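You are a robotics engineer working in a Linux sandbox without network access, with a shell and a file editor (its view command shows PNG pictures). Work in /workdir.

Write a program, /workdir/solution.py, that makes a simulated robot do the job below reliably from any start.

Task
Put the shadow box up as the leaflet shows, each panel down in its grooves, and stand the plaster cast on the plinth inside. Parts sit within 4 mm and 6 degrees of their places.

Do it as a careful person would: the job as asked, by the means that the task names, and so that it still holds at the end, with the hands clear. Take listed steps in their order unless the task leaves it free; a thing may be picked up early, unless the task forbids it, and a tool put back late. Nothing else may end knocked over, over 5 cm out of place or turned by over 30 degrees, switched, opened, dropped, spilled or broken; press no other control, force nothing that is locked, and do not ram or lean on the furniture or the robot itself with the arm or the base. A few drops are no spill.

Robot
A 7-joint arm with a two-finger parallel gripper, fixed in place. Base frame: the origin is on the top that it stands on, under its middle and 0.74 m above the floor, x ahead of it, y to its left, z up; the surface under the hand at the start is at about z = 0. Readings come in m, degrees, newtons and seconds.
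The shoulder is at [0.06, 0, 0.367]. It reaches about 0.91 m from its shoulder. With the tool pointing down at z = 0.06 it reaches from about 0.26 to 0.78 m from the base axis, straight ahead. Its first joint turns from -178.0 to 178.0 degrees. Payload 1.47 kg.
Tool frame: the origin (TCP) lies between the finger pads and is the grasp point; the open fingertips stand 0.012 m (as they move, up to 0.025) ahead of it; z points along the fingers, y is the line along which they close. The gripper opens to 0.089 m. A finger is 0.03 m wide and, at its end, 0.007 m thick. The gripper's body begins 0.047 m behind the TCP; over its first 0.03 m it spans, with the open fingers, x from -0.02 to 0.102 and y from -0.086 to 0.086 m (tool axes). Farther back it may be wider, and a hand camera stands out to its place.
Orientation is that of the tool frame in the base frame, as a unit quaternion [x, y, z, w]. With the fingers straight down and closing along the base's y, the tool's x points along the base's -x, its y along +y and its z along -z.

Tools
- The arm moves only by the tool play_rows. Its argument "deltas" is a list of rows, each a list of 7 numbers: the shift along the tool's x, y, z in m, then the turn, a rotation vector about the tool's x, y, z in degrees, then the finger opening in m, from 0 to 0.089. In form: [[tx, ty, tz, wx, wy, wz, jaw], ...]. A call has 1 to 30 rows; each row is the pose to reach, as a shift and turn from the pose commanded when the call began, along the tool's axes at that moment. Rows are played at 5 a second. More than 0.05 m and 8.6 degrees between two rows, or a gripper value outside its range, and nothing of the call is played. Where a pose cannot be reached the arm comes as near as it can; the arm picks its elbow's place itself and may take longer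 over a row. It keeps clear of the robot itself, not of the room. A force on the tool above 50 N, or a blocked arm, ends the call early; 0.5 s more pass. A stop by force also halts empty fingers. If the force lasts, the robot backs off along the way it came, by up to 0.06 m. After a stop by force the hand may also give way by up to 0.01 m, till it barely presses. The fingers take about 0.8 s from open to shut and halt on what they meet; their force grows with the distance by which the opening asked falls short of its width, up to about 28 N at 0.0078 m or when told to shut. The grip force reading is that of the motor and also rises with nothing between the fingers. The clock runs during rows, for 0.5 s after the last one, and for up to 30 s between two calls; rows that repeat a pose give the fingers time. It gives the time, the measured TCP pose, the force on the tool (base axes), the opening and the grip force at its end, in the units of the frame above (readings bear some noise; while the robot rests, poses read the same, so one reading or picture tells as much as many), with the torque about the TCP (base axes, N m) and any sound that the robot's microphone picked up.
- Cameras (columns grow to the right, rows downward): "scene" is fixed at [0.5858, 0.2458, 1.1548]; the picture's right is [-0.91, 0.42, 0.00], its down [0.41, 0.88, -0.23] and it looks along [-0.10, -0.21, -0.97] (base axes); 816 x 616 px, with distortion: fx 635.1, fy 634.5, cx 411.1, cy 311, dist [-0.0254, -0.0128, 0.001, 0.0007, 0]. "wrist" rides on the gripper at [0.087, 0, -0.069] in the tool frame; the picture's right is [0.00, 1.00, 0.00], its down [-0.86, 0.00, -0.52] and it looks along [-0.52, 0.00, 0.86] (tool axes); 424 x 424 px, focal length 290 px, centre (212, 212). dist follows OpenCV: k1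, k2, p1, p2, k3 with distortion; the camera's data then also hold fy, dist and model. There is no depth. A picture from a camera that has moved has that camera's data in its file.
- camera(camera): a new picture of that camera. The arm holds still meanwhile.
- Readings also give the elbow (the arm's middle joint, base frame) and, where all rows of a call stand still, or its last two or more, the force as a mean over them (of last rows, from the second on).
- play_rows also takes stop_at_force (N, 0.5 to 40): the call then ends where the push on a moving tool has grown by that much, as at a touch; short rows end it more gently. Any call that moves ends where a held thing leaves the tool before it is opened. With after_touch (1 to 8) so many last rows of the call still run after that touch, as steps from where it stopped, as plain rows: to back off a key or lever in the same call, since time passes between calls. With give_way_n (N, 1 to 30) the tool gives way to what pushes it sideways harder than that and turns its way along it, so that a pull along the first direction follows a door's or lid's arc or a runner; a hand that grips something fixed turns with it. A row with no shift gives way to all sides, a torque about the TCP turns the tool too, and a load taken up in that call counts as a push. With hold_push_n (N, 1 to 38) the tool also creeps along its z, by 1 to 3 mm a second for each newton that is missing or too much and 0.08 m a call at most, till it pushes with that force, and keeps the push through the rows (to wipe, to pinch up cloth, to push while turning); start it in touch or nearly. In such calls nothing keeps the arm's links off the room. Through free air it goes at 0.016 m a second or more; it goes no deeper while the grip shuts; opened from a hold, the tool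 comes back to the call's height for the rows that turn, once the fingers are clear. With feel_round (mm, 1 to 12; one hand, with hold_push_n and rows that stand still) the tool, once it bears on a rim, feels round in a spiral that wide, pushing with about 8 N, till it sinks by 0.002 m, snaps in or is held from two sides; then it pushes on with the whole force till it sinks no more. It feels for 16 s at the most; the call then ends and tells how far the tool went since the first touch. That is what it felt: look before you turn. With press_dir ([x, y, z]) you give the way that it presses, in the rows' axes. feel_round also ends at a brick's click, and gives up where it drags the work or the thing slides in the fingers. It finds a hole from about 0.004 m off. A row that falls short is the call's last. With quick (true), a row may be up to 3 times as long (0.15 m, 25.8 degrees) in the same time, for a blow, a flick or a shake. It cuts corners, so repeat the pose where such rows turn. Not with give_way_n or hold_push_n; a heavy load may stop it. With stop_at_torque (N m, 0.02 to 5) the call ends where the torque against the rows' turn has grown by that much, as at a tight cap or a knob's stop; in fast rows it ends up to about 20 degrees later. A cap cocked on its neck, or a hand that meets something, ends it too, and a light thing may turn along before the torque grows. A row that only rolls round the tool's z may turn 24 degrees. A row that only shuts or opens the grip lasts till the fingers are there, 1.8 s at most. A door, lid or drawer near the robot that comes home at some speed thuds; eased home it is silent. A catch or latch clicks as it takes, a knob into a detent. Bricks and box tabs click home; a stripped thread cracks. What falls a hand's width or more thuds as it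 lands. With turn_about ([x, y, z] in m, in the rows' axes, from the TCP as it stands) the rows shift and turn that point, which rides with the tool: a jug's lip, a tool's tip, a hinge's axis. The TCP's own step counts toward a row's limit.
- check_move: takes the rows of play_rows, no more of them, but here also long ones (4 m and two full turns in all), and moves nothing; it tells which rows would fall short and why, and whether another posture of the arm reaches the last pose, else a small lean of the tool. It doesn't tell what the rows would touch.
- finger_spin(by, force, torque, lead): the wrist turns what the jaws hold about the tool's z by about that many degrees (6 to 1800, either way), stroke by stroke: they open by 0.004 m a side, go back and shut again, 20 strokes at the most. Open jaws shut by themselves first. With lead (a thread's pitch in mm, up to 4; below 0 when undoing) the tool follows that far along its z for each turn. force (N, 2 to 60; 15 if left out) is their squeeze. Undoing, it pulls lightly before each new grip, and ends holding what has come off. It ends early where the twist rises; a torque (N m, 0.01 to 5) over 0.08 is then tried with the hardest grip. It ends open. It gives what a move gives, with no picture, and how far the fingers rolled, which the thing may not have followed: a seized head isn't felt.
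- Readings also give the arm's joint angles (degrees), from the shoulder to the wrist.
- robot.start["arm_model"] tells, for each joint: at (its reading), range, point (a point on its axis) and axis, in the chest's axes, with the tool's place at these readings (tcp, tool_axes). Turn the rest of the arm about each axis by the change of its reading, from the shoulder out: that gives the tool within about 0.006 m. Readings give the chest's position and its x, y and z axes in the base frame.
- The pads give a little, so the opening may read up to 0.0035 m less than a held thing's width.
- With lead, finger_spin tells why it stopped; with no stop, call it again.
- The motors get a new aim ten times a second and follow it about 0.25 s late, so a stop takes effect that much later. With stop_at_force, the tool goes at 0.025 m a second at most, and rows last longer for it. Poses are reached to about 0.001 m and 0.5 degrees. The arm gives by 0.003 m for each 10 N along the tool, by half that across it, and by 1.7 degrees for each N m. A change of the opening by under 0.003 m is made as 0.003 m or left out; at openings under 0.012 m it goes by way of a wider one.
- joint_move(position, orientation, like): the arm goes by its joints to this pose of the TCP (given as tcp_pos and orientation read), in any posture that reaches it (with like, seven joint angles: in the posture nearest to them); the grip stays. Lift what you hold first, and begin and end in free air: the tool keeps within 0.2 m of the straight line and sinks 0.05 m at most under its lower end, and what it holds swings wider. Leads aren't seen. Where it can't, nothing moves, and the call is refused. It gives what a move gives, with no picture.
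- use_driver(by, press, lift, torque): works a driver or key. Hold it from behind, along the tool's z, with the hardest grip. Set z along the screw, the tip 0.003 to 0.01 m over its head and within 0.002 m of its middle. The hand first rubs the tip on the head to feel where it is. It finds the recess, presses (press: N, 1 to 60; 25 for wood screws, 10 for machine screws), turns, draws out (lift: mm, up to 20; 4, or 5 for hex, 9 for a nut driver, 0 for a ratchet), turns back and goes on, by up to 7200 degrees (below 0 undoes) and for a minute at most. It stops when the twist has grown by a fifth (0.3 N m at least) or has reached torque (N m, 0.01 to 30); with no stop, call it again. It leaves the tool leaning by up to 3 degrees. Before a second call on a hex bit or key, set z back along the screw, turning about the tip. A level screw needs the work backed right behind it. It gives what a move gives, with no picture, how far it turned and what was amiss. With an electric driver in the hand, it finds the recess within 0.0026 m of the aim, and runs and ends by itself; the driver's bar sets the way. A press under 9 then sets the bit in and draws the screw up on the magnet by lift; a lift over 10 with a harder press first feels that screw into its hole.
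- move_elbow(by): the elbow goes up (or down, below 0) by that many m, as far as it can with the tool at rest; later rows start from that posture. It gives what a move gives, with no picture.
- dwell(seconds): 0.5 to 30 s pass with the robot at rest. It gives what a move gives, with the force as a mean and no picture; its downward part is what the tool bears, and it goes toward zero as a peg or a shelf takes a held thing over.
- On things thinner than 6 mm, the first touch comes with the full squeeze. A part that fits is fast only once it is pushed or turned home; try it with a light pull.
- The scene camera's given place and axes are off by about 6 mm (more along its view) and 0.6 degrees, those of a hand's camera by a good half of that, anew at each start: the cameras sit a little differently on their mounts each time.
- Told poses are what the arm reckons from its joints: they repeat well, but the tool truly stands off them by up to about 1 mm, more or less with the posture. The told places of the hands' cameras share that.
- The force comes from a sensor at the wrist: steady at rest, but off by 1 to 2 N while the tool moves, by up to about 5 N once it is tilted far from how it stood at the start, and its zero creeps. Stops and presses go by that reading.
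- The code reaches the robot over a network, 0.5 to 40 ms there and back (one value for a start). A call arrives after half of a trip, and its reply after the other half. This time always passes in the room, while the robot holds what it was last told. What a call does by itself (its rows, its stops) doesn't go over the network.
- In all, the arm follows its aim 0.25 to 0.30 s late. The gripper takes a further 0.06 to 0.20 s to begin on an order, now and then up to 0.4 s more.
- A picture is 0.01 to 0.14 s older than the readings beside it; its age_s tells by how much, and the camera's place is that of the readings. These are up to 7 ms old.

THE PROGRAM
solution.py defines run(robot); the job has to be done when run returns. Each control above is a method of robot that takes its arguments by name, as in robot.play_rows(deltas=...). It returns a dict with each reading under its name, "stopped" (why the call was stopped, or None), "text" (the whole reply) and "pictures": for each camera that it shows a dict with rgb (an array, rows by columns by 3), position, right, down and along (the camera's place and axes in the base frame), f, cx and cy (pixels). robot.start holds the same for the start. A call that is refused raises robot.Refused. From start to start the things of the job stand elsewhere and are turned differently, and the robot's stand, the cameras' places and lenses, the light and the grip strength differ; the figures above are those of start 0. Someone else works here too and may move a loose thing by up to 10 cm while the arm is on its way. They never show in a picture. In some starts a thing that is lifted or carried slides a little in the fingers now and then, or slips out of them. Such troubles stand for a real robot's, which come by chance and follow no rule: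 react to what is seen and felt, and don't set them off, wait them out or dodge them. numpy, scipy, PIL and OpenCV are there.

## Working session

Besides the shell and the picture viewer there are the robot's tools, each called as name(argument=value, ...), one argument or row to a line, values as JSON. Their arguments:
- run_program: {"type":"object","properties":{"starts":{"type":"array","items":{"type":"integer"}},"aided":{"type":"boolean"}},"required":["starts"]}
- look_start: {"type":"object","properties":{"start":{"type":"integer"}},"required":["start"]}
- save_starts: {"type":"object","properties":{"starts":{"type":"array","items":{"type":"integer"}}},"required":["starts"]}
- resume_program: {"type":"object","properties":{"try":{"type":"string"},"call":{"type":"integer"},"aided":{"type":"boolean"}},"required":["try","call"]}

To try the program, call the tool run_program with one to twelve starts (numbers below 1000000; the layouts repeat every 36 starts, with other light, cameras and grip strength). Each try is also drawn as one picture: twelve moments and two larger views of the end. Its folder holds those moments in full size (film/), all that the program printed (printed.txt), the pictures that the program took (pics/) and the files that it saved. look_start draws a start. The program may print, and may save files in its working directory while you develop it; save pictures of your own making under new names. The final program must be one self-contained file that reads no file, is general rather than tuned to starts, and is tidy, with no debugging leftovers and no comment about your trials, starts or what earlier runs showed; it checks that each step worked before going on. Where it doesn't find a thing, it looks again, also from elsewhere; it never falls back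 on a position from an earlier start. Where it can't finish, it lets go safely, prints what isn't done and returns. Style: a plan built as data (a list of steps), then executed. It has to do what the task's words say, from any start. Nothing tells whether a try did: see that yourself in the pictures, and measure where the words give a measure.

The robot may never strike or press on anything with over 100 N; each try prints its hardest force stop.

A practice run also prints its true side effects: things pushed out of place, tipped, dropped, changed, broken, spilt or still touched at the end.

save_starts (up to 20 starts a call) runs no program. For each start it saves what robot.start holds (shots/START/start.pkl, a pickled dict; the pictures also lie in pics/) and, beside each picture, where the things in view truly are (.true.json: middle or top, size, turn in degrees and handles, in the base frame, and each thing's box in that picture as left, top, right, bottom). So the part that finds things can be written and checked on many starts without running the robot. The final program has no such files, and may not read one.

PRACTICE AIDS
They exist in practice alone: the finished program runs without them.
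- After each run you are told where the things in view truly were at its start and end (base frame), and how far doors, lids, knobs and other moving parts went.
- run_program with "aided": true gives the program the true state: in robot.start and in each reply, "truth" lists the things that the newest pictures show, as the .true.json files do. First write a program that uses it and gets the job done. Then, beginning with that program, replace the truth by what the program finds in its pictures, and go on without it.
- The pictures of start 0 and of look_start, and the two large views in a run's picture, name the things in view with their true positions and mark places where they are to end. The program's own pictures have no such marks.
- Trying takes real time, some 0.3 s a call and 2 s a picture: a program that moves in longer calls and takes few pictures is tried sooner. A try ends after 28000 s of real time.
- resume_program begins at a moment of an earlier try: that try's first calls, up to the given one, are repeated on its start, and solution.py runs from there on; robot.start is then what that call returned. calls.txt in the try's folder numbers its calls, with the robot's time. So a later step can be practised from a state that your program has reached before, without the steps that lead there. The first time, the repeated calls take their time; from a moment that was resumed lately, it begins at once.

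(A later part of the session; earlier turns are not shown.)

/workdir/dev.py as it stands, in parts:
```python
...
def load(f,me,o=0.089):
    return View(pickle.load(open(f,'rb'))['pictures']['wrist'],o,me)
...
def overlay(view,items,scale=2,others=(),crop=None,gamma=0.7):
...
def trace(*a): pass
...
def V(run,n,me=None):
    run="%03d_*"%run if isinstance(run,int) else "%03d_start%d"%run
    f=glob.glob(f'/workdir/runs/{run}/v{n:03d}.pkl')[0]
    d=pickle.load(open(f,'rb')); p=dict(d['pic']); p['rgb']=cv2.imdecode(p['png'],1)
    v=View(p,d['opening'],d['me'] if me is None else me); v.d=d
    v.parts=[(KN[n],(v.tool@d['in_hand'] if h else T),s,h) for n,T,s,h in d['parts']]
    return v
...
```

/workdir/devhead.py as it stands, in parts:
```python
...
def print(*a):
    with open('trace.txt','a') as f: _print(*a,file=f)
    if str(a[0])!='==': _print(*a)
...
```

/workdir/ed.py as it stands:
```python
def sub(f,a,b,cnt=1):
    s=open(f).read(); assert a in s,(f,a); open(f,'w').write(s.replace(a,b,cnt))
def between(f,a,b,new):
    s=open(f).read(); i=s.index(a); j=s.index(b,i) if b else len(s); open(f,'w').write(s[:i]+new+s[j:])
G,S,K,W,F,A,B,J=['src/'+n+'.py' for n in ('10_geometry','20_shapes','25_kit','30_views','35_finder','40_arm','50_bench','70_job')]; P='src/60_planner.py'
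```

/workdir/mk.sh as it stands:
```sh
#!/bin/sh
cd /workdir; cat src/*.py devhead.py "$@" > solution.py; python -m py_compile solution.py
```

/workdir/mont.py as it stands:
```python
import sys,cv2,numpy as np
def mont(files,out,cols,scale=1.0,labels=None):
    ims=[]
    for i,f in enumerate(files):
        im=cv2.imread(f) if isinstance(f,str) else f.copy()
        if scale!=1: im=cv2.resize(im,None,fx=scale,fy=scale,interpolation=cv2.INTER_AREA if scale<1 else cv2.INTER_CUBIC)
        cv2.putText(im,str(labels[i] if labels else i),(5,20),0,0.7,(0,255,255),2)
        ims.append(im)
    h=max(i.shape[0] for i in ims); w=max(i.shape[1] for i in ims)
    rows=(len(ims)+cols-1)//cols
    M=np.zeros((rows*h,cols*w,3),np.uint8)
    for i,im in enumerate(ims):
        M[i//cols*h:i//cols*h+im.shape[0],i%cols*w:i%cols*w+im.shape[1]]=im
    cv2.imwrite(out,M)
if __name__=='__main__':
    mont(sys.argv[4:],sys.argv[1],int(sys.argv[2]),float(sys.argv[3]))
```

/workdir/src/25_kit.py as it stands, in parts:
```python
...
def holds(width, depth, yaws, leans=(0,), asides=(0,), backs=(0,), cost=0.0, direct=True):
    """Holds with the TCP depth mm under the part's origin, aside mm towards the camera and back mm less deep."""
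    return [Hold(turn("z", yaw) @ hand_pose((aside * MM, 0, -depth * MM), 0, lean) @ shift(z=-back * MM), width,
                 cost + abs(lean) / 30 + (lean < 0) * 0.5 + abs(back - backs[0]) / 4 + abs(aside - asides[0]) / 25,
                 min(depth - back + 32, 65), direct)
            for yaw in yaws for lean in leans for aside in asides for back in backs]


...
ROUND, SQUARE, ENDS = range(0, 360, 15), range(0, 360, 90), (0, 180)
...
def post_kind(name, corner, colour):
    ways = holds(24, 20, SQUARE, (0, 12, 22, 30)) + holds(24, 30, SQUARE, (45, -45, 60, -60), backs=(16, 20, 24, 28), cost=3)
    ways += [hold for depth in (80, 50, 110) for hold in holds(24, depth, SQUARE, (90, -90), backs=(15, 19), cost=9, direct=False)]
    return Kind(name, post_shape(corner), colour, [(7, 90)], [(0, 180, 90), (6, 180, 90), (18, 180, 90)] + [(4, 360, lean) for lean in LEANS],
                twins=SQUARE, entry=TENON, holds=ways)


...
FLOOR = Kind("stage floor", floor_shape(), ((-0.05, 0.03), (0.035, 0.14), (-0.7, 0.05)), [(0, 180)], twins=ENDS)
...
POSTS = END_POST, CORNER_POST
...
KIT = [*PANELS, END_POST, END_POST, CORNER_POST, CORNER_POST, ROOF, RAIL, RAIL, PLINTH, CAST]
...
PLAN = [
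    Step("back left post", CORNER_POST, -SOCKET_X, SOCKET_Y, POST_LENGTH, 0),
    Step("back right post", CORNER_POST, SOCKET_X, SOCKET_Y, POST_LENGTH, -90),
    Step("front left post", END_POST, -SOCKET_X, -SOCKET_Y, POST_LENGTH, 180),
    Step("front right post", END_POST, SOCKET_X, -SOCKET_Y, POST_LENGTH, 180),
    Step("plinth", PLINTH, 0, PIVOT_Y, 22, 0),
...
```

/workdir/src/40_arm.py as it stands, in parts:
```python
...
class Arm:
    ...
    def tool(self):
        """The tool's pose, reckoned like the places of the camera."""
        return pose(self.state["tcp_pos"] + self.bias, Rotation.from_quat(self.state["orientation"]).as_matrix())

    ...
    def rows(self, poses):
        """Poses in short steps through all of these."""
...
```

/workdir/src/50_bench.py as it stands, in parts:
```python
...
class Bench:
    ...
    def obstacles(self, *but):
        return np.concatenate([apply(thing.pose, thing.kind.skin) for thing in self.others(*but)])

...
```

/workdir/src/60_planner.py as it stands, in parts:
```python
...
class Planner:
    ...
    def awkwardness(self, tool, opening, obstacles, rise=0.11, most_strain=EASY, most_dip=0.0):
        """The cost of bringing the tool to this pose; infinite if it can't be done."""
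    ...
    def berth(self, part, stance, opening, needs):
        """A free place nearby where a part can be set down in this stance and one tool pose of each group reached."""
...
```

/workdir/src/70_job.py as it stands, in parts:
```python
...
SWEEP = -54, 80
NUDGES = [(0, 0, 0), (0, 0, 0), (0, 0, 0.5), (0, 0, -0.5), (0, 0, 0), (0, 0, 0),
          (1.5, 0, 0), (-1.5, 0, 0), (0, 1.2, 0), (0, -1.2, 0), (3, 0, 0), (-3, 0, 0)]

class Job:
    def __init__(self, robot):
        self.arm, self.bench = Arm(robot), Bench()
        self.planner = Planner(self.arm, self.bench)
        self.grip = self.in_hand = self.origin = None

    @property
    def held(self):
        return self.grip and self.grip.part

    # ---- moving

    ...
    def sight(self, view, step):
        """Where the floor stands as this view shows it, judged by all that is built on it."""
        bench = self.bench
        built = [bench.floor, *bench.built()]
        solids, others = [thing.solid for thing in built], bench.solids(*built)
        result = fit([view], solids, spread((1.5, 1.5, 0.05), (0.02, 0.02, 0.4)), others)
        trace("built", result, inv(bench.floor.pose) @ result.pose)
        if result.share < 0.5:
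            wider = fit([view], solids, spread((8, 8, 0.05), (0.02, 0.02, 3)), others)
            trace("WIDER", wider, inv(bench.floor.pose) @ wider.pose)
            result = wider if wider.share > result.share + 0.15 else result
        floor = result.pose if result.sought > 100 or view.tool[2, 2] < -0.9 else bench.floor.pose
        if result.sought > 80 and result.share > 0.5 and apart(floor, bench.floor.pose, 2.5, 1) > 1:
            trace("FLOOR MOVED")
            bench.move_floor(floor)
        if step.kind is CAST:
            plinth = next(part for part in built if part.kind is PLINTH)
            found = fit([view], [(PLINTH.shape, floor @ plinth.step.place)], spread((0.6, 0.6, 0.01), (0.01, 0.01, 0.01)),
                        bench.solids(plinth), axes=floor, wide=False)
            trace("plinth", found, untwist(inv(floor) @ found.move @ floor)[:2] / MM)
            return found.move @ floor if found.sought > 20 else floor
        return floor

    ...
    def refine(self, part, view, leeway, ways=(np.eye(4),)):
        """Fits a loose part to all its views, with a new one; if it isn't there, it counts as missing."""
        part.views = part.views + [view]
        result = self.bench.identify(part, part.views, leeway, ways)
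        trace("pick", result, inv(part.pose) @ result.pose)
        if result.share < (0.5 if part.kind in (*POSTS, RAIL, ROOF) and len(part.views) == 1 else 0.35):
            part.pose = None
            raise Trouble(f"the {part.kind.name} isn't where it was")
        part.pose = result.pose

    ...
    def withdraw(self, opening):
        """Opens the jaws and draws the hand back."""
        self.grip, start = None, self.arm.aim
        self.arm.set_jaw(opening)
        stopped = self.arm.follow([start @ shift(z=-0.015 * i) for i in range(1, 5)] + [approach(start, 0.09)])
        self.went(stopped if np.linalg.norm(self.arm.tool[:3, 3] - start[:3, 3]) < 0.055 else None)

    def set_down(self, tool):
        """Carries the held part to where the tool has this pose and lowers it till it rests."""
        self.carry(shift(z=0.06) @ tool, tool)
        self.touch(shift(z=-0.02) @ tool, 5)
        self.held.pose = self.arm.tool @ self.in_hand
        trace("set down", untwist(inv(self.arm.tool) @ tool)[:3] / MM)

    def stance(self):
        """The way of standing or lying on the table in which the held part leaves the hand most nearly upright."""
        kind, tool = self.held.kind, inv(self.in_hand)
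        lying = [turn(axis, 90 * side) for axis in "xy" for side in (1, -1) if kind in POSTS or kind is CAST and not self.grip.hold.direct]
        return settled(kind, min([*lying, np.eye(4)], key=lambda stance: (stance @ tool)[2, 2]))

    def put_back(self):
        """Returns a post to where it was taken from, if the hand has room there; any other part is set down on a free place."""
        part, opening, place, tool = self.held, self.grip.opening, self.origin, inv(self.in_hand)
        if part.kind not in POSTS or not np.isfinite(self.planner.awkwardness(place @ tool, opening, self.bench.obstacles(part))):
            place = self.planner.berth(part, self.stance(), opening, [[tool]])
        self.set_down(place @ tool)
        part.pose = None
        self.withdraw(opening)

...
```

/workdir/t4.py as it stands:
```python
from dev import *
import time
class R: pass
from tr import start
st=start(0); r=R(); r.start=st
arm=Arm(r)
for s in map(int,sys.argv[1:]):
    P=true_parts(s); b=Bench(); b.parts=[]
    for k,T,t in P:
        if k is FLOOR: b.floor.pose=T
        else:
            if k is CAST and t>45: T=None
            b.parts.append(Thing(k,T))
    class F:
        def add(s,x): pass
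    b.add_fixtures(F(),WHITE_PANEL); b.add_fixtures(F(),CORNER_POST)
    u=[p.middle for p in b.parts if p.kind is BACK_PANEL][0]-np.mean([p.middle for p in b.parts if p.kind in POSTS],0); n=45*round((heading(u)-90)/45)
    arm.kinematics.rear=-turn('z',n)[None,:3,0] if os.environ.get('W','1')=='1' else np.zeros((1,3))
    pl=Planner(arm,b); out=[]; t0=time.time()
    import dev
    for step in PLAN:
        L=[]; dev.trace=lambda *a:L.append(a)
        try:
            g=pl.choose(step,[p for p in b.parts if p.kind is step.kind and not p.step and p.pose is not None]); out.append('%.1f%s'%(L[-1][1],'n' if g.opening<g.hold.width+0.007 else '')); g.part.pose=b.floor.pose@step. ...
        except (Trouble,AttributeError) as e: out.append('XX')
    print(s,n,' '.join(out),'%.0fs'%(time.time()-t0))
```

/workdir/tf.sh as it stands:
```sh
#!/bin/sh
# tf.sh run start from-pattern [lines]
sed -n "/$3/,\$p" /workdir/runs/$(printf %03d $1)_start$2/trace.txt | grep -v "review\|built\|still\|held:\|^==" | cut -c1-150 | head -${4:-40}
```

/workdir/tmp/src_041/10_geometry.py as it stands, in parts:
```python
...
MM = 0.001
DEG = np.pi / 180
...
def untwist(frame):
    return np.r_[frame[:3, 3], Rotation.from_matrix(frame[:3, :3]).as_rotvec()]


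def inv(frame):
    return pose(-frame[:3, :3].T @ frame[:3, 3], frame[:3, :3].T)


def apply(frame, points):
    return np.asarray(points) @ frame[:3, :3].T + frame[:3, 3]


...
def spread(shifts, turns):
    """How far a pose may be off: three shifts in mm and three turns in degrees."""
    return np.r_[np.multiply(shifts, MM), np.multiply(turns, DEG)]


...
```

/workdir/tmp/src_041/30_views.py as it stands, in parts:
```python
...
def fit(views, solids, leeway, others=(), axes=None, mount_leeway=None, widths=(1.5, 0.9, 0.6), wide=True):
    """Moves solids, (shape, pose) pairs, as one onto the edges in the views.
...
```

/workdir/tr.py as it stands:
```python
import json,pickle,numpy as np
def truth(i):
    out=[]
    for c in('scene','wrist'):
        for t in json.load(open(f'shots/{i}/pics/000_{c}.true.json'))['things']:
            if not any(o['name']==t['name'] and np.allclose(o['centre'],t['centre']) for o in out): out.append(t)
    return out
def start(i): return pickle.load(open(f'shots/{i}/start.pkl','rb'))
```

```bash
cd /workdir && head -5 runs/054_start355/trace.txt | cut -c1-200; sed -n 27,60p runs/054_start355/trace.txt | grep -v "review\|ways" | cut -c1-120;  sed -n 120,175p runs/054_start355/trace.txt | grep -v "review\|ways" | cut -c1-120
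```

```text
  t10 v2 find: stage floor 0.4827 [ 323.08 -239.25 16.94 -1.84 -1.03 62.35]
  t29 v6 cal: share 0.65 sup 1394 [ 1.21 3.48 -2.76 0.3 -0.07 -0.35] [np.float64(0.65), np.float64(0.65), np.float64(0.65), np.float64(0.65), np.float64(0.65), np.float64(0.65), np.float64(0.65), np.f
  t48 v12 find: leaflet 1.3912 [ -31.63 -484.83 258.62 27.18 -20.69 -78.1 ]
  t48 v12 find: red panel 1.2926 [319.59 64.22 156.44 1. 1.28 2.34]
  t48 v12    fit: share 0.48 sup 191 [317.84 62.39 157.02 1.76 0.03 2.35]
  t48 v12    fit: share 0.58 sup 67 [ 226.17 320.87 19.68 7.06 -125.4 -120.97]
  t48 v12 board: [ 338.6 -555.55 0. 0. 0. 87.14] [0.13 0.16]
  t48 v12 board: [358.51 68.54 0. 0. 0. 2.54] [0.16 0.13]
== back left post
  t48 v12 choose: 1.1997 [ 0. 0. -20. 120.95 -120.95 12.71] 0.0400 True
  t84 v13 still: share 0.65 sup 85 [-0.59 0.84 -0.03 0.05 -0.45 -0.92]
  t84 v13 pick: share 0.67 sup 84 [-0.62 0.91 -0.28 0.44 -0.63 -1.21]
  t87 v14 still: share 0.65 sup 113 [ 0.03 -0.11 0.11 -0.07 -0.11 -0.08]
  t87 v14 pick: share 0.65 sup 197 [ 0.02 -0.09 0.19 -0.11 -0.08 -0.07]
  t92 v14 grip: 0.0240 [-0.1, 0.3, -0.1]
  t94 v14 lift: 0.0240 0.8000
  t98 v15 held: share 0.45 sup 171 [-3.4 0.7 2.8 0.37 2.68 0.13]
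  t98 v15 slid: share 0.65 sup 139 [-3.95 0.66 16.12 0.45 0.34 0.21] 34
  t98 v15 REPLAN: [ -0.83 0.79 -16.72 -0.37 -0.48 -0.11]
  t102 v16 held: share 0.65 sup 136 [ 0.06 -0.05 -0.02 -0.03 -0.02 -0.12]
  t102 v16 slid: share 0.65 sup 137 [ 0.19 -0.08 -0.13 -0.05 -0.05 -0.2 ] 35
  t102 v16 built: share 0.33 sup 176 [-0.63 4.98 0. 0. 0. -0.03]
  t102 v16 WIDER: share 0.35 sup 214 [-0.82 7.02 0.01 0. -0. 0.65]
  t107 v16 down: [ 0.22  0.18 13.39] [-0.1, -0.1, 0.4] True
  t109 v17 held: share 0.63 sup 140 [ 0.77 0.11 0.11 0.01 -0.28 0.07]
  t109 v17 slid: share 0.70 sup 136 [-0.62 -0. 1.24 -0.07 0.09 0.33] 41
  t109 v17 built: share 0.34 sup 171 [-1.1 4.31 0. 0. 0. -0.26]
  t109 v17 WIDER: share 0.43 sup 184 [-1.17 7.03 0.01 0. 0. 0.73]
  t115 v17 down: [ 0.67 -0.16 13.51] [0.0, 0.1, 0.5] True
  t117 v18 held: share 0.65 sup 135 [ 0.83 -0.02 0.03 -0.02 -0.31 -0.22]
  t117 v18 slid: share 0.66 sup 137 [-0.63 -0.1 1.04 -0.16 0.12 0.82] 36
  t117 v18 built: share 0.41 sup 171 [-1.27 4.72 -0. 0. -0. 0.22]
  t117 v18 WIDER: share 0.41 sup 171 [-1.29 4.77 -0. -0. -0. 0.24]
  t123 v18 down: [ 0.1  -0.27 13.  ] [0.1, 0.1, 0.4] True
  t125 v19 held: share 0.62 sup 135 [ 1.44 0.03 0.04 0.02 -0.7 -0.49]
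  t204 v29 find: corner post 0.6423 [ 321.46 -659.07 171.78 -3.12 0.97 0.48]
  t204 v29    fit: share 0.74 sup 116 [ 320.82 -660.16 170.54 -0.03 0.14 88. ]
== back left post
  t204 v29 choose: 1.1985 [ 0. 0. -20. 120.95 -120.95 12.71] 0.0400 True
  t213 v30 still: share 0.62 sup 84 [-0.17 0.5 -0.03 0. -0.04 -1.35]
  t213 v30 pick: share 0.68 sup 204 [-0.12 0.34 0.22 -0.09 -0.05 -1.42]
  t216 v31 still: share 0.67 sup 114 [-0.33 -0.08 0.02 -0.03 -0.15 0.53]
  t216 v31 pick: share 0.66 sup 318 [-0.28 -0.02 -0.05 -0.01 -0.13 0.39]
  t222 v31 grip: 0.0240 [-0.1, 0.1, 0.6]
  t223 v31 lift: 0.0240 0.5000
  t227 v32 held: share 0.63 sup 170 [-1.06 0.53 0.61 -0.12 0.63 0.31]
  t227 v32 slid: share 0.63 sup 170 [-1.07 0.49 0.62 -0.17 0.62 0.59] 39
  t227 v32 built: share 0.42 sup 167 [-0.93 2.95 0. 0. 0. -0.18]
  t227 v32 WIDER: share 0.42 sup 167 [-0.94 2.98 0. 0. 0. -0.19]
  t233 v32 down: [ 0.44 -0.51 12.48] [0.0, 0.1, 0.0] True
  t236 v33 held: share 0.58 sup 170 [ 2.31 0.13 0.13 0.19 -1.2 -0.75]
  t236 v33 slid: share 0.62 sup 169 [-0.01 0.06 1.62 0.08 -0.34 0. ] 37
  t236 v33 built: share 0.35 sup 168 [-0.98 2.83 0. 0. 0. -0.29]
  t236 v33 WIDER: share 0.34 sup 167 [-3.2 4.65 0. 0. 0. 2.02]
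  t242 v33 down: [-0.83  0.33 12.95] [0.0, 0.2, 0.4] True
  t244 v34 held: share 0.60 sup 169 [ 1.85 0.11 0.06 0.15 -0.93 -0.75]
  t244 v34 slid: share 0.64 sup 169 [-0.28 0.04 1.37 0.04 -0.16 0.06] 41
  t244 v34 built: share 0.33 sup 167 [-1.07 3.47 -0. 0. 0. -0.34]
  t244 v34 WIDER: share 0.33 sup 167 [-1.09 3.75 -0. -0. -0. -0.41]
  t250 v34 down: [ 0.51 -0.26 13.15] [-0.1, 0.2, 0.5] True
  t252 v35 held: share 0.61 sup 168 [ 1.82 0.05 -0.03 0.06 -0.93 -0.83]
  t252 v35 slid: share 0.64 sup 167 [-0.07 0.02 1.06 0.01 -0.25 -0.42] 40
  t252 v35 built: share 0.41 sup 170 [-1.05 1.79 0.02 0. 0. 0.43]
  t252 v35 WIDER: share 0.42 sup 170 [-1.09 1.87 0.01 0. 0. 0.48]
  t260 v35 down: [ 0.63  0.17 -0.92] [0.8, 0.4, -0.3] True
  t262 v36 pick: share 0.77 sup 98 [ 0.77 -0.02 0.46 -0.17 0. -0.45]
== back right post
  t262 v36 choose: 2.7648 [ 0. 0. -20. 110.4 -110.4 29.58] 0.0400 True
  t269 v37 still: share 0.68 sup 55 [-0.26 0.92 -0.1 0.05 -0.14 -1.06]
  t269 v37 pick: share 0.74 sup 55 [-0.28 1.03 -2.09 0.44 -0.86 -1.17]
  t272 v38 still: share 0.63 sup 67 [-0.61 0.3 0.23 -0.03 0.25 0.24]
  t272 v38 pick: share 0.67 sup 117 [-0.51 -0.03 2.5 0.04 0.8 -0.38]
  t277 v38 grip: 0.0240 [0.0, 0.5, -0.2]
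  t278 v38 lift: 0.0240 0.7000
  t278 v38 JOINTS:
  t288 v39 held: share 0.81 sup 128 [-0.57 0.72 1.2 0.4 0.48 -0.43]
  t288 v39 slid: share 0.81 sup 128 [-0.68 0.74 1.3 0.48 0.5 -0.59] 53
  t288 v39 built: share 0.74 sup 350 [ 1.08 0.77 -0.04 0.01 0. -0.08]
  t296 v39 down: [ 0.01 -0.18 -1.33] [0.0, 0.1, -0.5] True
  t299 v40 pick: share 0.70 sup 61 [-0.56 -0.19 0.03 0.29 0.16 -0.03]
== front left post
  t299 v40 choose: 0.0029 [ 0. 0. -20. 180. 0. 0.] 0.0400 True
  t308 v41 still: share 0.75 sup 75 [-0.58 -0.71 -0.06 0.2 0.1 1.05]
```

```bash
cd /workdir && python - <<'EOF'
from dev import *
ims=[]
for r,n in ((357,19),(357,24),(357,34),(355,16),(355,32),(355,15)):
    v=V((54,r),n)
    ims.append(overlay(v,[(k.shape,T) for k,T,s,h in v.parts if k in KIT or k is FLOOR],scale=1.6,others=[(k.shape,T) for k,T,s,h in v.parts]))
cv2.imwrite('o.png',np.vstack([np.hstack(ims[:3]),np.hstack(ims[3:])]))
EOF
```

```text
(no output)
```

View /workdir/o.png

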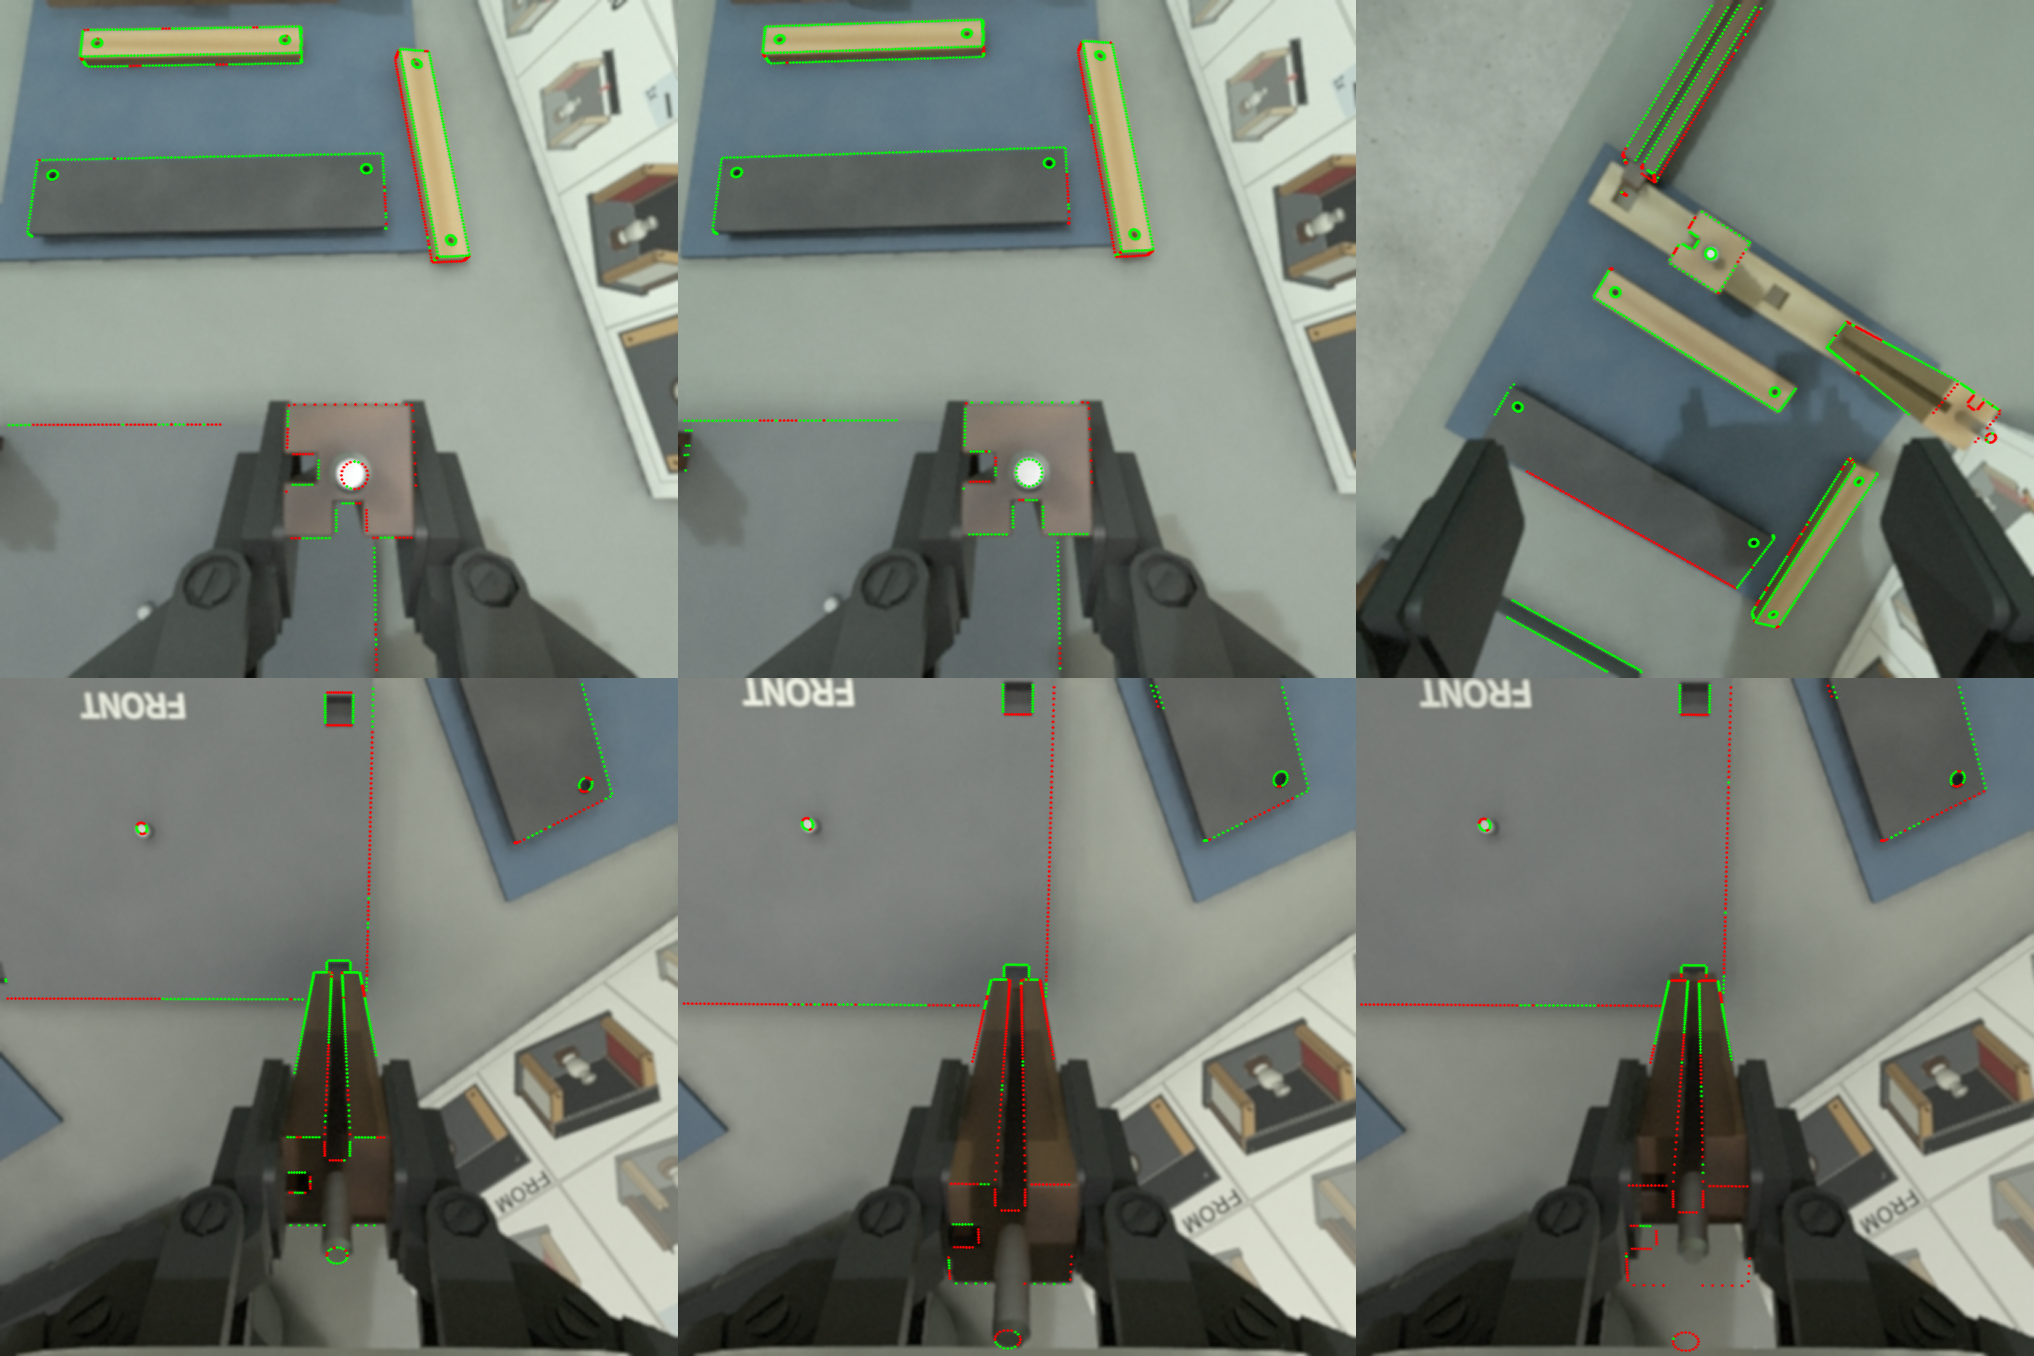

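```bash
cd /workdir && cat > t14.py <<'EOF'
# blocked attempts per seat, by kind and lean
import glob,re,sys,collections,numpy as np
from scipy.spatial.transform import Rotation as R
D=collections.defaultdict(list)
nums=lambda s:[float(x) for x in re.findall(r'-?\d+\.?\d*',s)]
for f in sorted(glob.glob('runs/0[3-9]*_start*/trace.txt')):
    if int(f[5:8])<int(sys.argv[1]): continue
    tag=f[6:8]+'/'+f.split('start')[1].split('/')[0]
    for blk in open(f).read().split('\n== ')[1:]:
        L=blk.split('\n'); step=L[0].split()[-1]
        ch=[l for l in L if 'choose:' in l and 'None' not in l]; dn=[l for l in L if ' down: ' in l and 'set down' not in l]
        if not ch or not dn: continue
        h=nums(ch[-1].split('[')[1].split(']')[0]); M=R.from_rotvec(h[3:],degrees=True).as_matrix(); lean=int(round(np.degrees(np.arctan2(M[2,0],-M[2,2]))))
        z=[nums(l.split('[')[1].split(']')[0])[2] for l in dn]
        D[step,lean].append((sum(x>3 for x in z),tag))
for k in sorted(D):
    n=[a for a,_ in D[k]]; print(k,len(n),'first ok %.2f'%np.mean(np.array(n)==0),np.bincount(n).tolist(),[f'{t}:{a}' for a,t in D[k] if a>=3])
EOF
python t14.py 40
```

```text
('cast', -50) 1 first ok 1.00 [1] []
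('cast', -30) 5 first ok 0.80 [4, 1] []
('cast', 0) 47 first ok 0.77 [36, 10, 1] []
('cast', 60) 2 first ok 1.00 [2] []
('panel', -60) 1 first ok 1.00 [1] []
('panel', 0) 160 first ok 0.70 [112, 9, 28, 4, 1, 4, 1, 0, 1] ['40/223:6', '41/229:4', '41/231:8', '41/236:5', '41/237:3', '42/239:5', '42/239:3', '42/239:3', '42/239:5', '42/241:5', '49/331:3']
('plinth', 0) 45 first ok 0.58 [26, 13, 2, 1, 0, 2, 0, 0, 1] ['40/222:5', '40/223:3', '41/229:8', '54/359:5']
('plinth', 15) 16 first ok 0.81 [13, 0, 1, 1, 0, 0, 0, 0, 0, 0, 0, 0, 1] ['47/318:3', '53/354:12']
('post', -60) 8 first ok 0.50 [4, 2, 0, 0, 1, 0, 0, 0, 0, 0, 0, 0, 0, 0, 0, 0, 0, 0, 1] ['41/231:18', '41/231:4']
('post', -45) 2 first ok 1.00 [2] []
('post', 0) 122 first ok 0.78 [95, 3, 23, 0, 0, 0, 1] ['42/241:6']
('post', 12) 64 first ok 0.75 [48, 2, 11, 1, 1, 0, 0, 0, 0, 0, 0, 1] ['42/241:4', '54/355:11', '54/355:3']
('post', 22) 29 first ok 0.79 [23, 0, 5, 0, 1] ['42/239:4']
('post', 30) 21 first ok 0.71 [15, 0, 3, 1, 1, 0, 0, 0, 0, 1] ['42/241:4', '46/282:9', '52/348:3']
('post', 45) 3 first ok 0.67 [2, 0, 0, 0, 0, 0, 0, 0, 0, 0, 0, 0, 1] ['54/357:12']
('post', 60) 11 first ok 0.73 [8, 0, 2, 0, 0, 0, 0, 0, 0, 0, 0, 0, 0, 0, 0, 0, 0, 0, 1] ['42/239:18']
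('rail', 0) 101 first ok 0.74 [75, 1, 21, 0, 1, 1, 1, 0, 1] ['40/222:4', '40/228:5', '42/241:6', '53/354:8']
('shade', 0) 52 first ok 0.75 [39, 9, 2, 1, 0, 1] ['41/229:3', '44/245:5']
```

```bash
cd /workdir && python t14.py 44; grep -h " down:" runs/05[234]*/trace.txt | grep -v "set down" | awk -F'[][]' '{split($2,a," "); print int(a[3]+0.5)}' | sort -n | uniq -c | tr '\n' ';'
```

```text
('cast', -50) 1 first ok 1.00 [1] []
('cast', -30) 4 first ok 1.00 [4] []
('cast', 0) 36 first ok 1.00 [36] []
('cast', 60) 2 first ok 1.00 [2] []
('panel', -60) 1 first ok 1.00 [1] []
('panel', 0) 122 first ok 0.92 [112, 9, 0, 1] ['49/331:3']
('plinth', 0) 33 first ok 0.79 [26, 5, 1, 0, 0, 1] ['54/359:5']
('plinth', 15) 15 first ok 0.87 [13, 0, 0, 1, 0, 0, 0, 0, 0, 0, 0, 0, 1] ['47/318:3', '53/354:12']
('post', -60) 6 first ok 0.67 [4, 2] []
('post', -45) 2 first ok 1.00 [2] []
('post', 0) 98 first ok 0.97 [95, 3] []
('post', 12) 52 first ok 0.92 [48, 2, 0, 1, 0, 0, 0, 0, 0, 0, 0, 1] ['54/355:11', '54/355:3']
('post', 22) 23 first ok 1.00 [23] []
('post', 30) 17 first ok 0.88 [15, 0, 0, 1, 0, 0, 0, 0, 0, 1] ['46/282:9', '52/348:3']
('post', 45) 3 first ok 0.67 [2, 0, 0, 0, 0, 0, 0, 0, 0, 0, 0, 0, 1] ['54/357:12']
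('post', 60) 9 first ok 0.89 [8, 0, 1] []
('rail', 0) 78 first ok 0.96 [75, 1, 1, 0, 0, 0, 0, 0, 1] ['53/354:8']
('shade', 0) 41 first ok 0.95 [39, 1, 0, 0, 0, 1] ['44/245:5']
      1 -5;      1 -4;      1 -3;      1 -2;      1 -1;    173 0;     25 1;      1 3;      2 4;      2 7;      8 8;      9 9;      1 11;      1 12;     22 13;      6 14;      1 17;      1 18;      6 19;      2 146;      1 151;
```

```bash
cd /workdir && export OMP_NUM_THREADS=1 OPENBLAS_NUM_THREADS=1 && cat > t15.py <<'EOF'
# sight variants against outcome
from dev import *
import re
KS={s.name:s for s in PLAN}; rows=[]
for a in sys.argv[1:]:
  for d in sorted(glob.glob('runs/%03d_start*'%int(a))):
    run=(int(a),int(d.split('start')[1])); step=None; n=None
    for l in open(d+'/trace.txt'):
        if l.startswith('=='): step=KS[l[3:].strip()]
        if ' built:' in l: n=int(l.split()[1][1:])
        if ' down: ' in l and 'set down' not in l and n is not None:
            z=float(l.split('[')[1].split(']')[0].split()[2]); v=V(run,n)
            built=[(k.shape,T) for k,T,s,h in v.parts if s or k is FLOOR]; others=[(k.shape,T) for k,T,s,h in v.parts if not(s or k is FLOOR)]
            F=built[0][1]; P=apply(F,step.place[:3,3]); lw=spread((1.5,1.5,0.05),(0.02,0.02,0.4))
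            rs=[fit([v],built,lw,others),fit([v],built,lw,others,wide=False,widths=(2,1.3,0.9,0.6)),fit([v],built,lw*[.5,.5,1,1,1,.5],others)]
            ds=[(F[:3,:3].T@(apply(r.move,P)-P))[:2]*1000 for r in rs]
            rows.append((run,n,step.name,z>3,[(r.share,r.sought) for r in rs],ds,v.tool[2,2])); n=None
pickle.dump(rows,open('tmp/sight.pkl','wb'))
EOF
time python t15.py 47 48 52 53 54; python - <<'EOF'
import pickle,numpy as np
np.set_printoptions(precision=1,suppress=True)
R=pickle.load(open('tmp/sight.pkl','rb')); print(len(R))
for run,n,name,bl,sh,ds,z in R:
    if max(np.linalg.norm(ds[0]-ds[1]),np.linalg.norm(ds[0]-ds[2]))>0.7 or np.linalg.norm(ds[0])>2: print(run,n,name,'BLOCK' if bl else 'ok',*['%.2f %s'%(s[0],d) for s,d in zip(sh,ds)],int(sh[0][1]))
ok=np.array([np.linalg.norm(r[5][0]) for r in R if not r[3]]); print(np.percentile(ok,[50,90,99]))
EOF
```

```text
376
(53, 354) 77 right tie rail BLOCK 0.51 [-0.6  1.1] 0.51 [-0.7  1.1] 0.50 [-0.6  0.4] 215
(53, 354) 78 right tie rail BLOCK 0.49 [-1.   1.3] 0.49 [-1.   1.3] 0.48 [-0.9  0.4] 217
(53, 354) 79 right tie rail BLOCK 0.50 [-0.9  1.4] 0.50 [-0.9  1.4] 0.49 [-0.8  0.4] 218
(53, 354) 80 right tie rail BLOCK 0.51 [-1.1  1.1] 0.51 [-1.1  1.1] 0.49 [-1.   0.3] 217
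(53, 354) 81 right tie rail BLOCK 0.51 [-0.8  1. ] 0.51 [-0.8  1. ] 0.50 [-0.7  0.3] 216
(53, 354) 82 right tie rail BLOCK 0.50 [-0.9  1.2] 0.50 [-0.9  1.1] 0.49 [-0.8  0.4] 217
(53, 354) 83 right tie rail ok 0.51 [-1.1  1.2] 0.51 [-1.1  1.1] 0.51 [-1.   0.3] 217
(54, 355) 16 back left post BLOCK 0.33 [-0.6  5. ] 0.42 [-0.5  0.4] 0.42 [-0.5  0.4] 176
(54, 355) 17 back left post BLOCK 0.34 [-0.8  4.8] 0.38 [-2.1  0.7] 0.41 [-0.9  0.3] 171
(54, 355) 18 back left post BLOCK 0.42 [-1.5  4.3] 0.38 [-1.3  0.3] 0.38 [-1.1  0.3] 171
(54, 355) 19 back left post BLOCK 0.32 [-1.4  4.8] 0.35 [-1.6  0.9] 0.35 [-1.4  0.9] 172
(54, 355) 20 back left post BLOCK 0.36 [-1.2  4.8] 0.36 [-1.3  0.5] 0.35 [-1.1  0.5] 174
(54, 355) 21 back left post BLOCK 0.38 [-0.8  4.6] 0.40 [-0.8  0.3] 0.37 [-0.7  4.4] 173
(54, 355) 23 back left post BLOCK 0.37 [-1.1  3.4] 0.38 [-2.2  1. ] 0.39 [-1.4  2.5] 173
(54, 355) 24 back left post BLOCK 0.26 [-0.7  6.4] 0.39 [-0.6  0.5] 0.39 [-0.6  0.5] 234
(54, 355) 25 back left post BLOCK 0.31 [-1.2  5.2] 0.43 [-0.3 -0. ] 0.43 [-0.3 -0.1] 260
(54, 355) 26 back left post BLOCK 0.30 [-0.7  4.9] 0.42 [-0.4  0.4] 0.31 [-0.6  4.5] 221
(54, 355) 32 back left post BLOCK 0.42 [-0.6  3.4] 0.38 [-0.8  0.3] 0.42 [-0.6  3.2] 169
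(54, 355) 33 back left post BLOCK 0.35 [-0.6  3.4] 0.34 [-0.6  3.1] 0.35 [-0.6  3.2] 168
(54, 355) 34 back left post BLOCK 0.33 [-0.6  4.1] 0.34 [-0.9  0.6] 0.34 [-0.7  3.4] 167
(54, 357) 23 back right post BLOCK 0.51 [-1.1  1.3] 0.51 [-1.1  1.3] 0.49 [-0.6  0.1] 82
[0.5 1.  1.6]
real	3m44.913s
user	3m44.005s
sys	0m0.498s
```

```bash
cd /workdir && python - <<'EOF'
from ed import *
between(J,"NUDGES = ","\n\n\nclass Job",'''NUDGES = [(0, 0, 0), (0, 0, 0), (0, 0, 0.5), (0, 0, -0.5), (0, 0, 0), (0, 0, 0)] + [
    (radius * np.cos(angle * DEG), radius * np.sin(angle * DEG), 0)
    for radius, angles in ((1.5, (0, 180, 90, 270, 45, 225, 135, 315)), (2.9, (0, 180, 30, 210, 150, 330, 72, 252, 108, 288))) for angle in angles]''')
sub(J,"""        result = fit([view], solids, spread((1.5, 1.5, 0.05), (0.02, 0.02, 0.4)), others)
""","""        result = fit([view], solids, spread((1.2, 1.2, 0.05), (0.02, 0.02, 0.3)), others, widths=(2, 1.3, 0.9, 0.6), wide=False)
""")
sub(K,"""holds(24, 20, SQUARE, (0, 12, 22, 30)) + holds(24, 30, SQUARE, (45, -45, 60, -60), backs=(16, 20, 24, 28), cost=3)
""","""holds(24, 20, SQUARE, (0, 12, 22, 30))
    for leans, cost in (((-45, 60, -60), 3), ((45,), 5)):
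        ways += holds(24, 30, SQUARE, leans, backs=(16, 20, 24, 28), cost=cost)
""")
sub(J,'''        """Carries the held part to where the tool has this pose and lowers it till it rests."""''','''        """Carries the held part to where the tool has this pose and lowers it till it rests; tells whether it got there."""''')
sub(J,'''        trace("set down", untwist(inv(self.arm.tool) @ tool)[:3] / MM)
''','''        trace("set down", untwist(inv(self.arm.tool) @ tool)[:3] / MM)
        return self.arm.tool[2, 3] - tool[2, 3] < 6 * MM
''')
between(J,"    def put_back(self):","        part.pose = None\n        self.withdraw(opening)",'''    def put_back(self):
        """Returns a post to where it was taken from, if it goes in there; any other part is set down on a free place."""
        part, opening, tool = self.held, self.grip.opening, inv(self.in_hand)
        returnable = part.kind in POSTS and np.isfinite(self.planner.awkwardness(self.origin @ tool, opening, self.bench.obstacles(part)))
        if not (returnable and self.set_down(self.origin @ tool)):
            self.set_down(self.planner.berth(part, self.stance(), opening, [[tool]]) @ tool)
''')
EOF
grep -n "falls\|Kind(name, post_shape" src/25_kit.py | head; sed -n '/def put_back/,/def shift_grip/p' src/70_job.py; sed -n '/== roof/,$p' runs/054_start355/trace.txt | grep -v "review\|ways\|still" | cut -c1-140; ./tf.sh 54 359 "== plinth" 28
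```

```text
58:    rests are the ways in which it is laid out and falls those in which it may land, each as
63:    def __init__(self, name, shape, colour=(), rests=(), falls=(), twins=(0,), turns=(0,), holds=(), entry=0, gap=8):
71:        self.rests, self.falls = ([self._lying(*way) for way in ways] for ways in (rests, falls))
136:    return Kind(name, post_shape(corner), colour, [(7, 90)], [(0, 180, 90), (6, 180, 90), (18, 180, 90)] + [(4, 360, lean) for lean in LEANS],
146:    falls = [(2, 180, 90), (18, 180, 90), (24, 180)] + [(4, 360, lean, side) for lean in LEANS for side in (0, 90)]
149:    return Kind(name, panel_shape(length), colour, [(8, 180)], falls, turns=ENDS, entry=POST_LENGTH, gap=12, holds=ways)
152:def plate_falls():
176:            [(4, 180)], plate_falls(), turns=ENDS, entry=PIN, gap=6,
180:            [(14, 180)], plate_falls(), twins=ENDS, entry=PIN - 10,
    def put_back(self):
        """Returns a post to where it was taken from, if it goes in there; any other part is set down on a free place."""
        part, opening, tool = self.held, self.grip.opening, inv(self.in_hand)
        returnable = part.kind in POSTS and np.isfinite(self.planner.awkwardness(self.origin @ tool, opening, self.bench.obstacles(part)))
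        if not (returnable and self.set_down(self.origin @ tool)):
            self.set_down(self.planner.berth(part, self.stance(), opening, [[tool]]) @ tool)
        part.pose = None
        self.withdraw(opening)

    def shift_grip(self, stance, hold):
== roof shade
  t630 v80 choose: 0.0029 [-25. 0. 11. 0. 180. 0.] 0.0720 True
  t634 v81 pick: share 0.63 sup 236 [ 0.87 -0.29 0.52 0.63 0.13 -0.12]
  t636 v82 pick: share 0.58 sup 464 [-0.08 0.16 0.09 0.01 -0.12 -0. ]
  t642 v83 grip: 0.0559 [-0.3, -0.1, -0.1]
  t643 v83 lift: 0.0559 0.3000
  t645 v83 LOST: time_s: 645.1; tcp_pos: [0.3685, -0.4691, 0.162]; orientation: [1.0, -0.031, 0.003, 0.002]; force: [-0.6, -0.4, 0.4]; wrist
roof shade: the roof shade slipped out of the fingers
== roof shade
  t651 v86 find: roof shade 1.4010 [ 356.72 -473.14 14.67 -1.65 -1.56 -2.64]
  t651 v86    fit: share 0.67 sup 187 [ 357.84 -473.84 20.33 1.12 -2.52 177.54]
== roof shade
  t651 v86 choose: 0.0107 [-25. 0. 11. 0. 180. 0.] 0.0720 True
  t660 v87 pick: share 0.60 sup 421 [ 0.67 -0.44 -0.32 1.22 1.06 0.07]
  t663 v88 pick: share 0.59 sup 649 [-0.05 0.17 -0.47 0.38 -0.17 -0.04]
  t669 v89 grip: 0.0559 [-0.4, 0.1, 0.1]
  t670 v89 lift: 0.0559 0.6000
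  t674 v89 LOST: time_s: 673.6; tcp_pos: [0.359, -0.4272, 0.2512]; orientation: [0.974, -0.225, 0.002, 0.001]; force: [-0.5, 0.2, 0.0]; wris
roof shade: the roof shade slipped out of the fingers
== roof shade
  t680 v92 find: roof shade 1.3652 [ 346.84 -451.82 19.58 1.8 6.1 161.8 ]
  t680 v92    fit: share 0.72 sup 197 [ 347.35 -451.68 20.23 0.57 2.29 161.92]
== roof shade
  t680 v92 choose: 0.4076 [-25. 0. 11. 0. 180. 0.] 0.0720 True
  t689 v93 pick: share 0.69 sup 432 [ 0.25 -0.18 -0.35 -1.29 0.49 -0.09]
  t692 v94 pick: share 0.63 sup 659 [-0.07 0.22 0.04 0.27 -0.15 -0.02]
  t697 v95 grip: 0.0559 [-0.3, 0.2, 0.3]
  t699 v95 lift: 0.0559 0.7000
  t705 v96 held: share 0.76 sup 148 [ 0.12 0.51 0.54 0.06 -0.14 -0. ]
  t705 v96 slid: share 0.77 sup 148 [ 0.23 0.65 0.55 0.44 -0.14 -0. ] 55
  t705 v96 built: share 0.81 sup 174 [ 1.11 0.25 0. 0.01 -0.01 0.12]
  t712 v96 down: [ 0.12 -0.16 -0.22] [-0.7, 0.3, 0.3] True
  t715 v97 pick: share 0.79 sup 231 [ 0.15 -0.49 -0.33 0.06 -0.03 -0.12]
  t207 v30 choose: 3.0824 [ 0. 0. 2. 180. 0. 0.] 0.0740 True
  t215 v31 pick: share 0.64 sup 162 [-3.3 -1.3 0.73 -0.27 -3.47 -0.48]
  t217 v32 pick: share 0.56 sup 332 [ 0.24 -0.29 0.19 0.62 0.19 -0.03]
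  t222 v32 grip: 0.0568 [-0.3, 0.0, 0.0]
  t224 v32 lift: 0.0568 -0.1000
  t229 v33 ways: 41 [41, 42, -7, 42, 40, -7, 39, 41, -28, -27, -27, -56]
  t229 v33 slid: share 0.67 sup 155 [ 0.59 0.1 -0.48 0.07 -3.1 0.15] 42
  t235 v33 down: [-0.46 -0.12  7.91] [-1.3, -0.7, -1.0] True
  t237 v34 ways: 33 [36, 36, -19, 36, 36, 35, -17, 35, -30, -30, -30, -37]
  t237 v34 slid: share 0.63 sup 155 [-0. -0.01 0.38 -0.14 -0.06 0.04] 36
  t242 v34 down: [0.25 0.47 8.7 ] [-0.3, 0.0, 0.3] True
  t244 v35 ways: 36 [39, 39, -15, 38, 39, 37, -16, 38, -34, -31, -31, -48]
  t244 v35 slid: share 0.65 sup 155 [ 0.01 0.02 -0.38 0.02 -0.07 0.36] 39
  t250 v35 down: [ 0.16 -0.27  7.77] [-1.1, 0.0, -0.4] True
  t252 v36 ways: 31 [36, 36, 36, -18, 35, 34, -19, 36, -35, -33, -33, -36]
  t252 v36 slid: share 0.63 sup 155 [-0.03 0.02 0.52 0.04 0.05 0. ] 36
  t257 v36 down: [0.21 0.5  9.4 ] [-0.4, -0.6, -0.3] True
  t259 v37 ways: 12 [36, 35, -17, 34, 35, 35, -19, 36, -36, -32, -32, -37]
  t259 v37 slid: share 0.63 sup 155 [ 0.13 -0.01 -1.13 -0.04 -0.1 -0. ] 36
  t265 v37 down: [ 0.01 -0.63  7.77] [-0.3, -0.4, -0.9] True
  t267 v38 ways: 32 [36, 36, 36, -19, 36, -19, 35, 36, -32, -32, -32, -32]
  t267 v38 slid: share 0.63 sup 155 [-0.06 0.03 0.53 0.16 0.11 -0.55] 36
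  t274 v38 down: [ 0.01 -0.47 -0.04] [-0.9, -0.7, -0.4] True
  t277 v39 pick: share 0.62 sup 150 [ 0.01 0.3 0.69 -0.01 0.22 -0.01]
  t277 v39 choose: 5.6205 [ -5. -0. -36.34 0. 150. 0. ] 0.0610 True
  t289 v40 pick: share 0.78 sup 103 [-0.41 0.87 -1.93 -0.22 -1.59 -0.19]
  t291 v41 pick: share 0.73 sup 273 [-0.29 1.44 0.9 -0.46 0.03 0. ]
  t298 v41 grip: 0.0455 [0.0, 0.0, 0.0]
```

```bash
cd /workdir && ./mk.sh && export OMP_NUM_THREADS=1 OPENBLAS_NUM_THREADS=1 && python t4.py 33 31 | cut -c1-200 | head -30
```

```text
33 0 0.7 4.2 0.0 1.2 3.6 4.7 0.0 0.4 0.9 0.0 0.7 0.0 9s
31 0 1.2 2.6 0.0 0.7 2.2 XX 0.0 1.0 1.2 0.1 0.5 0.0 6s
```

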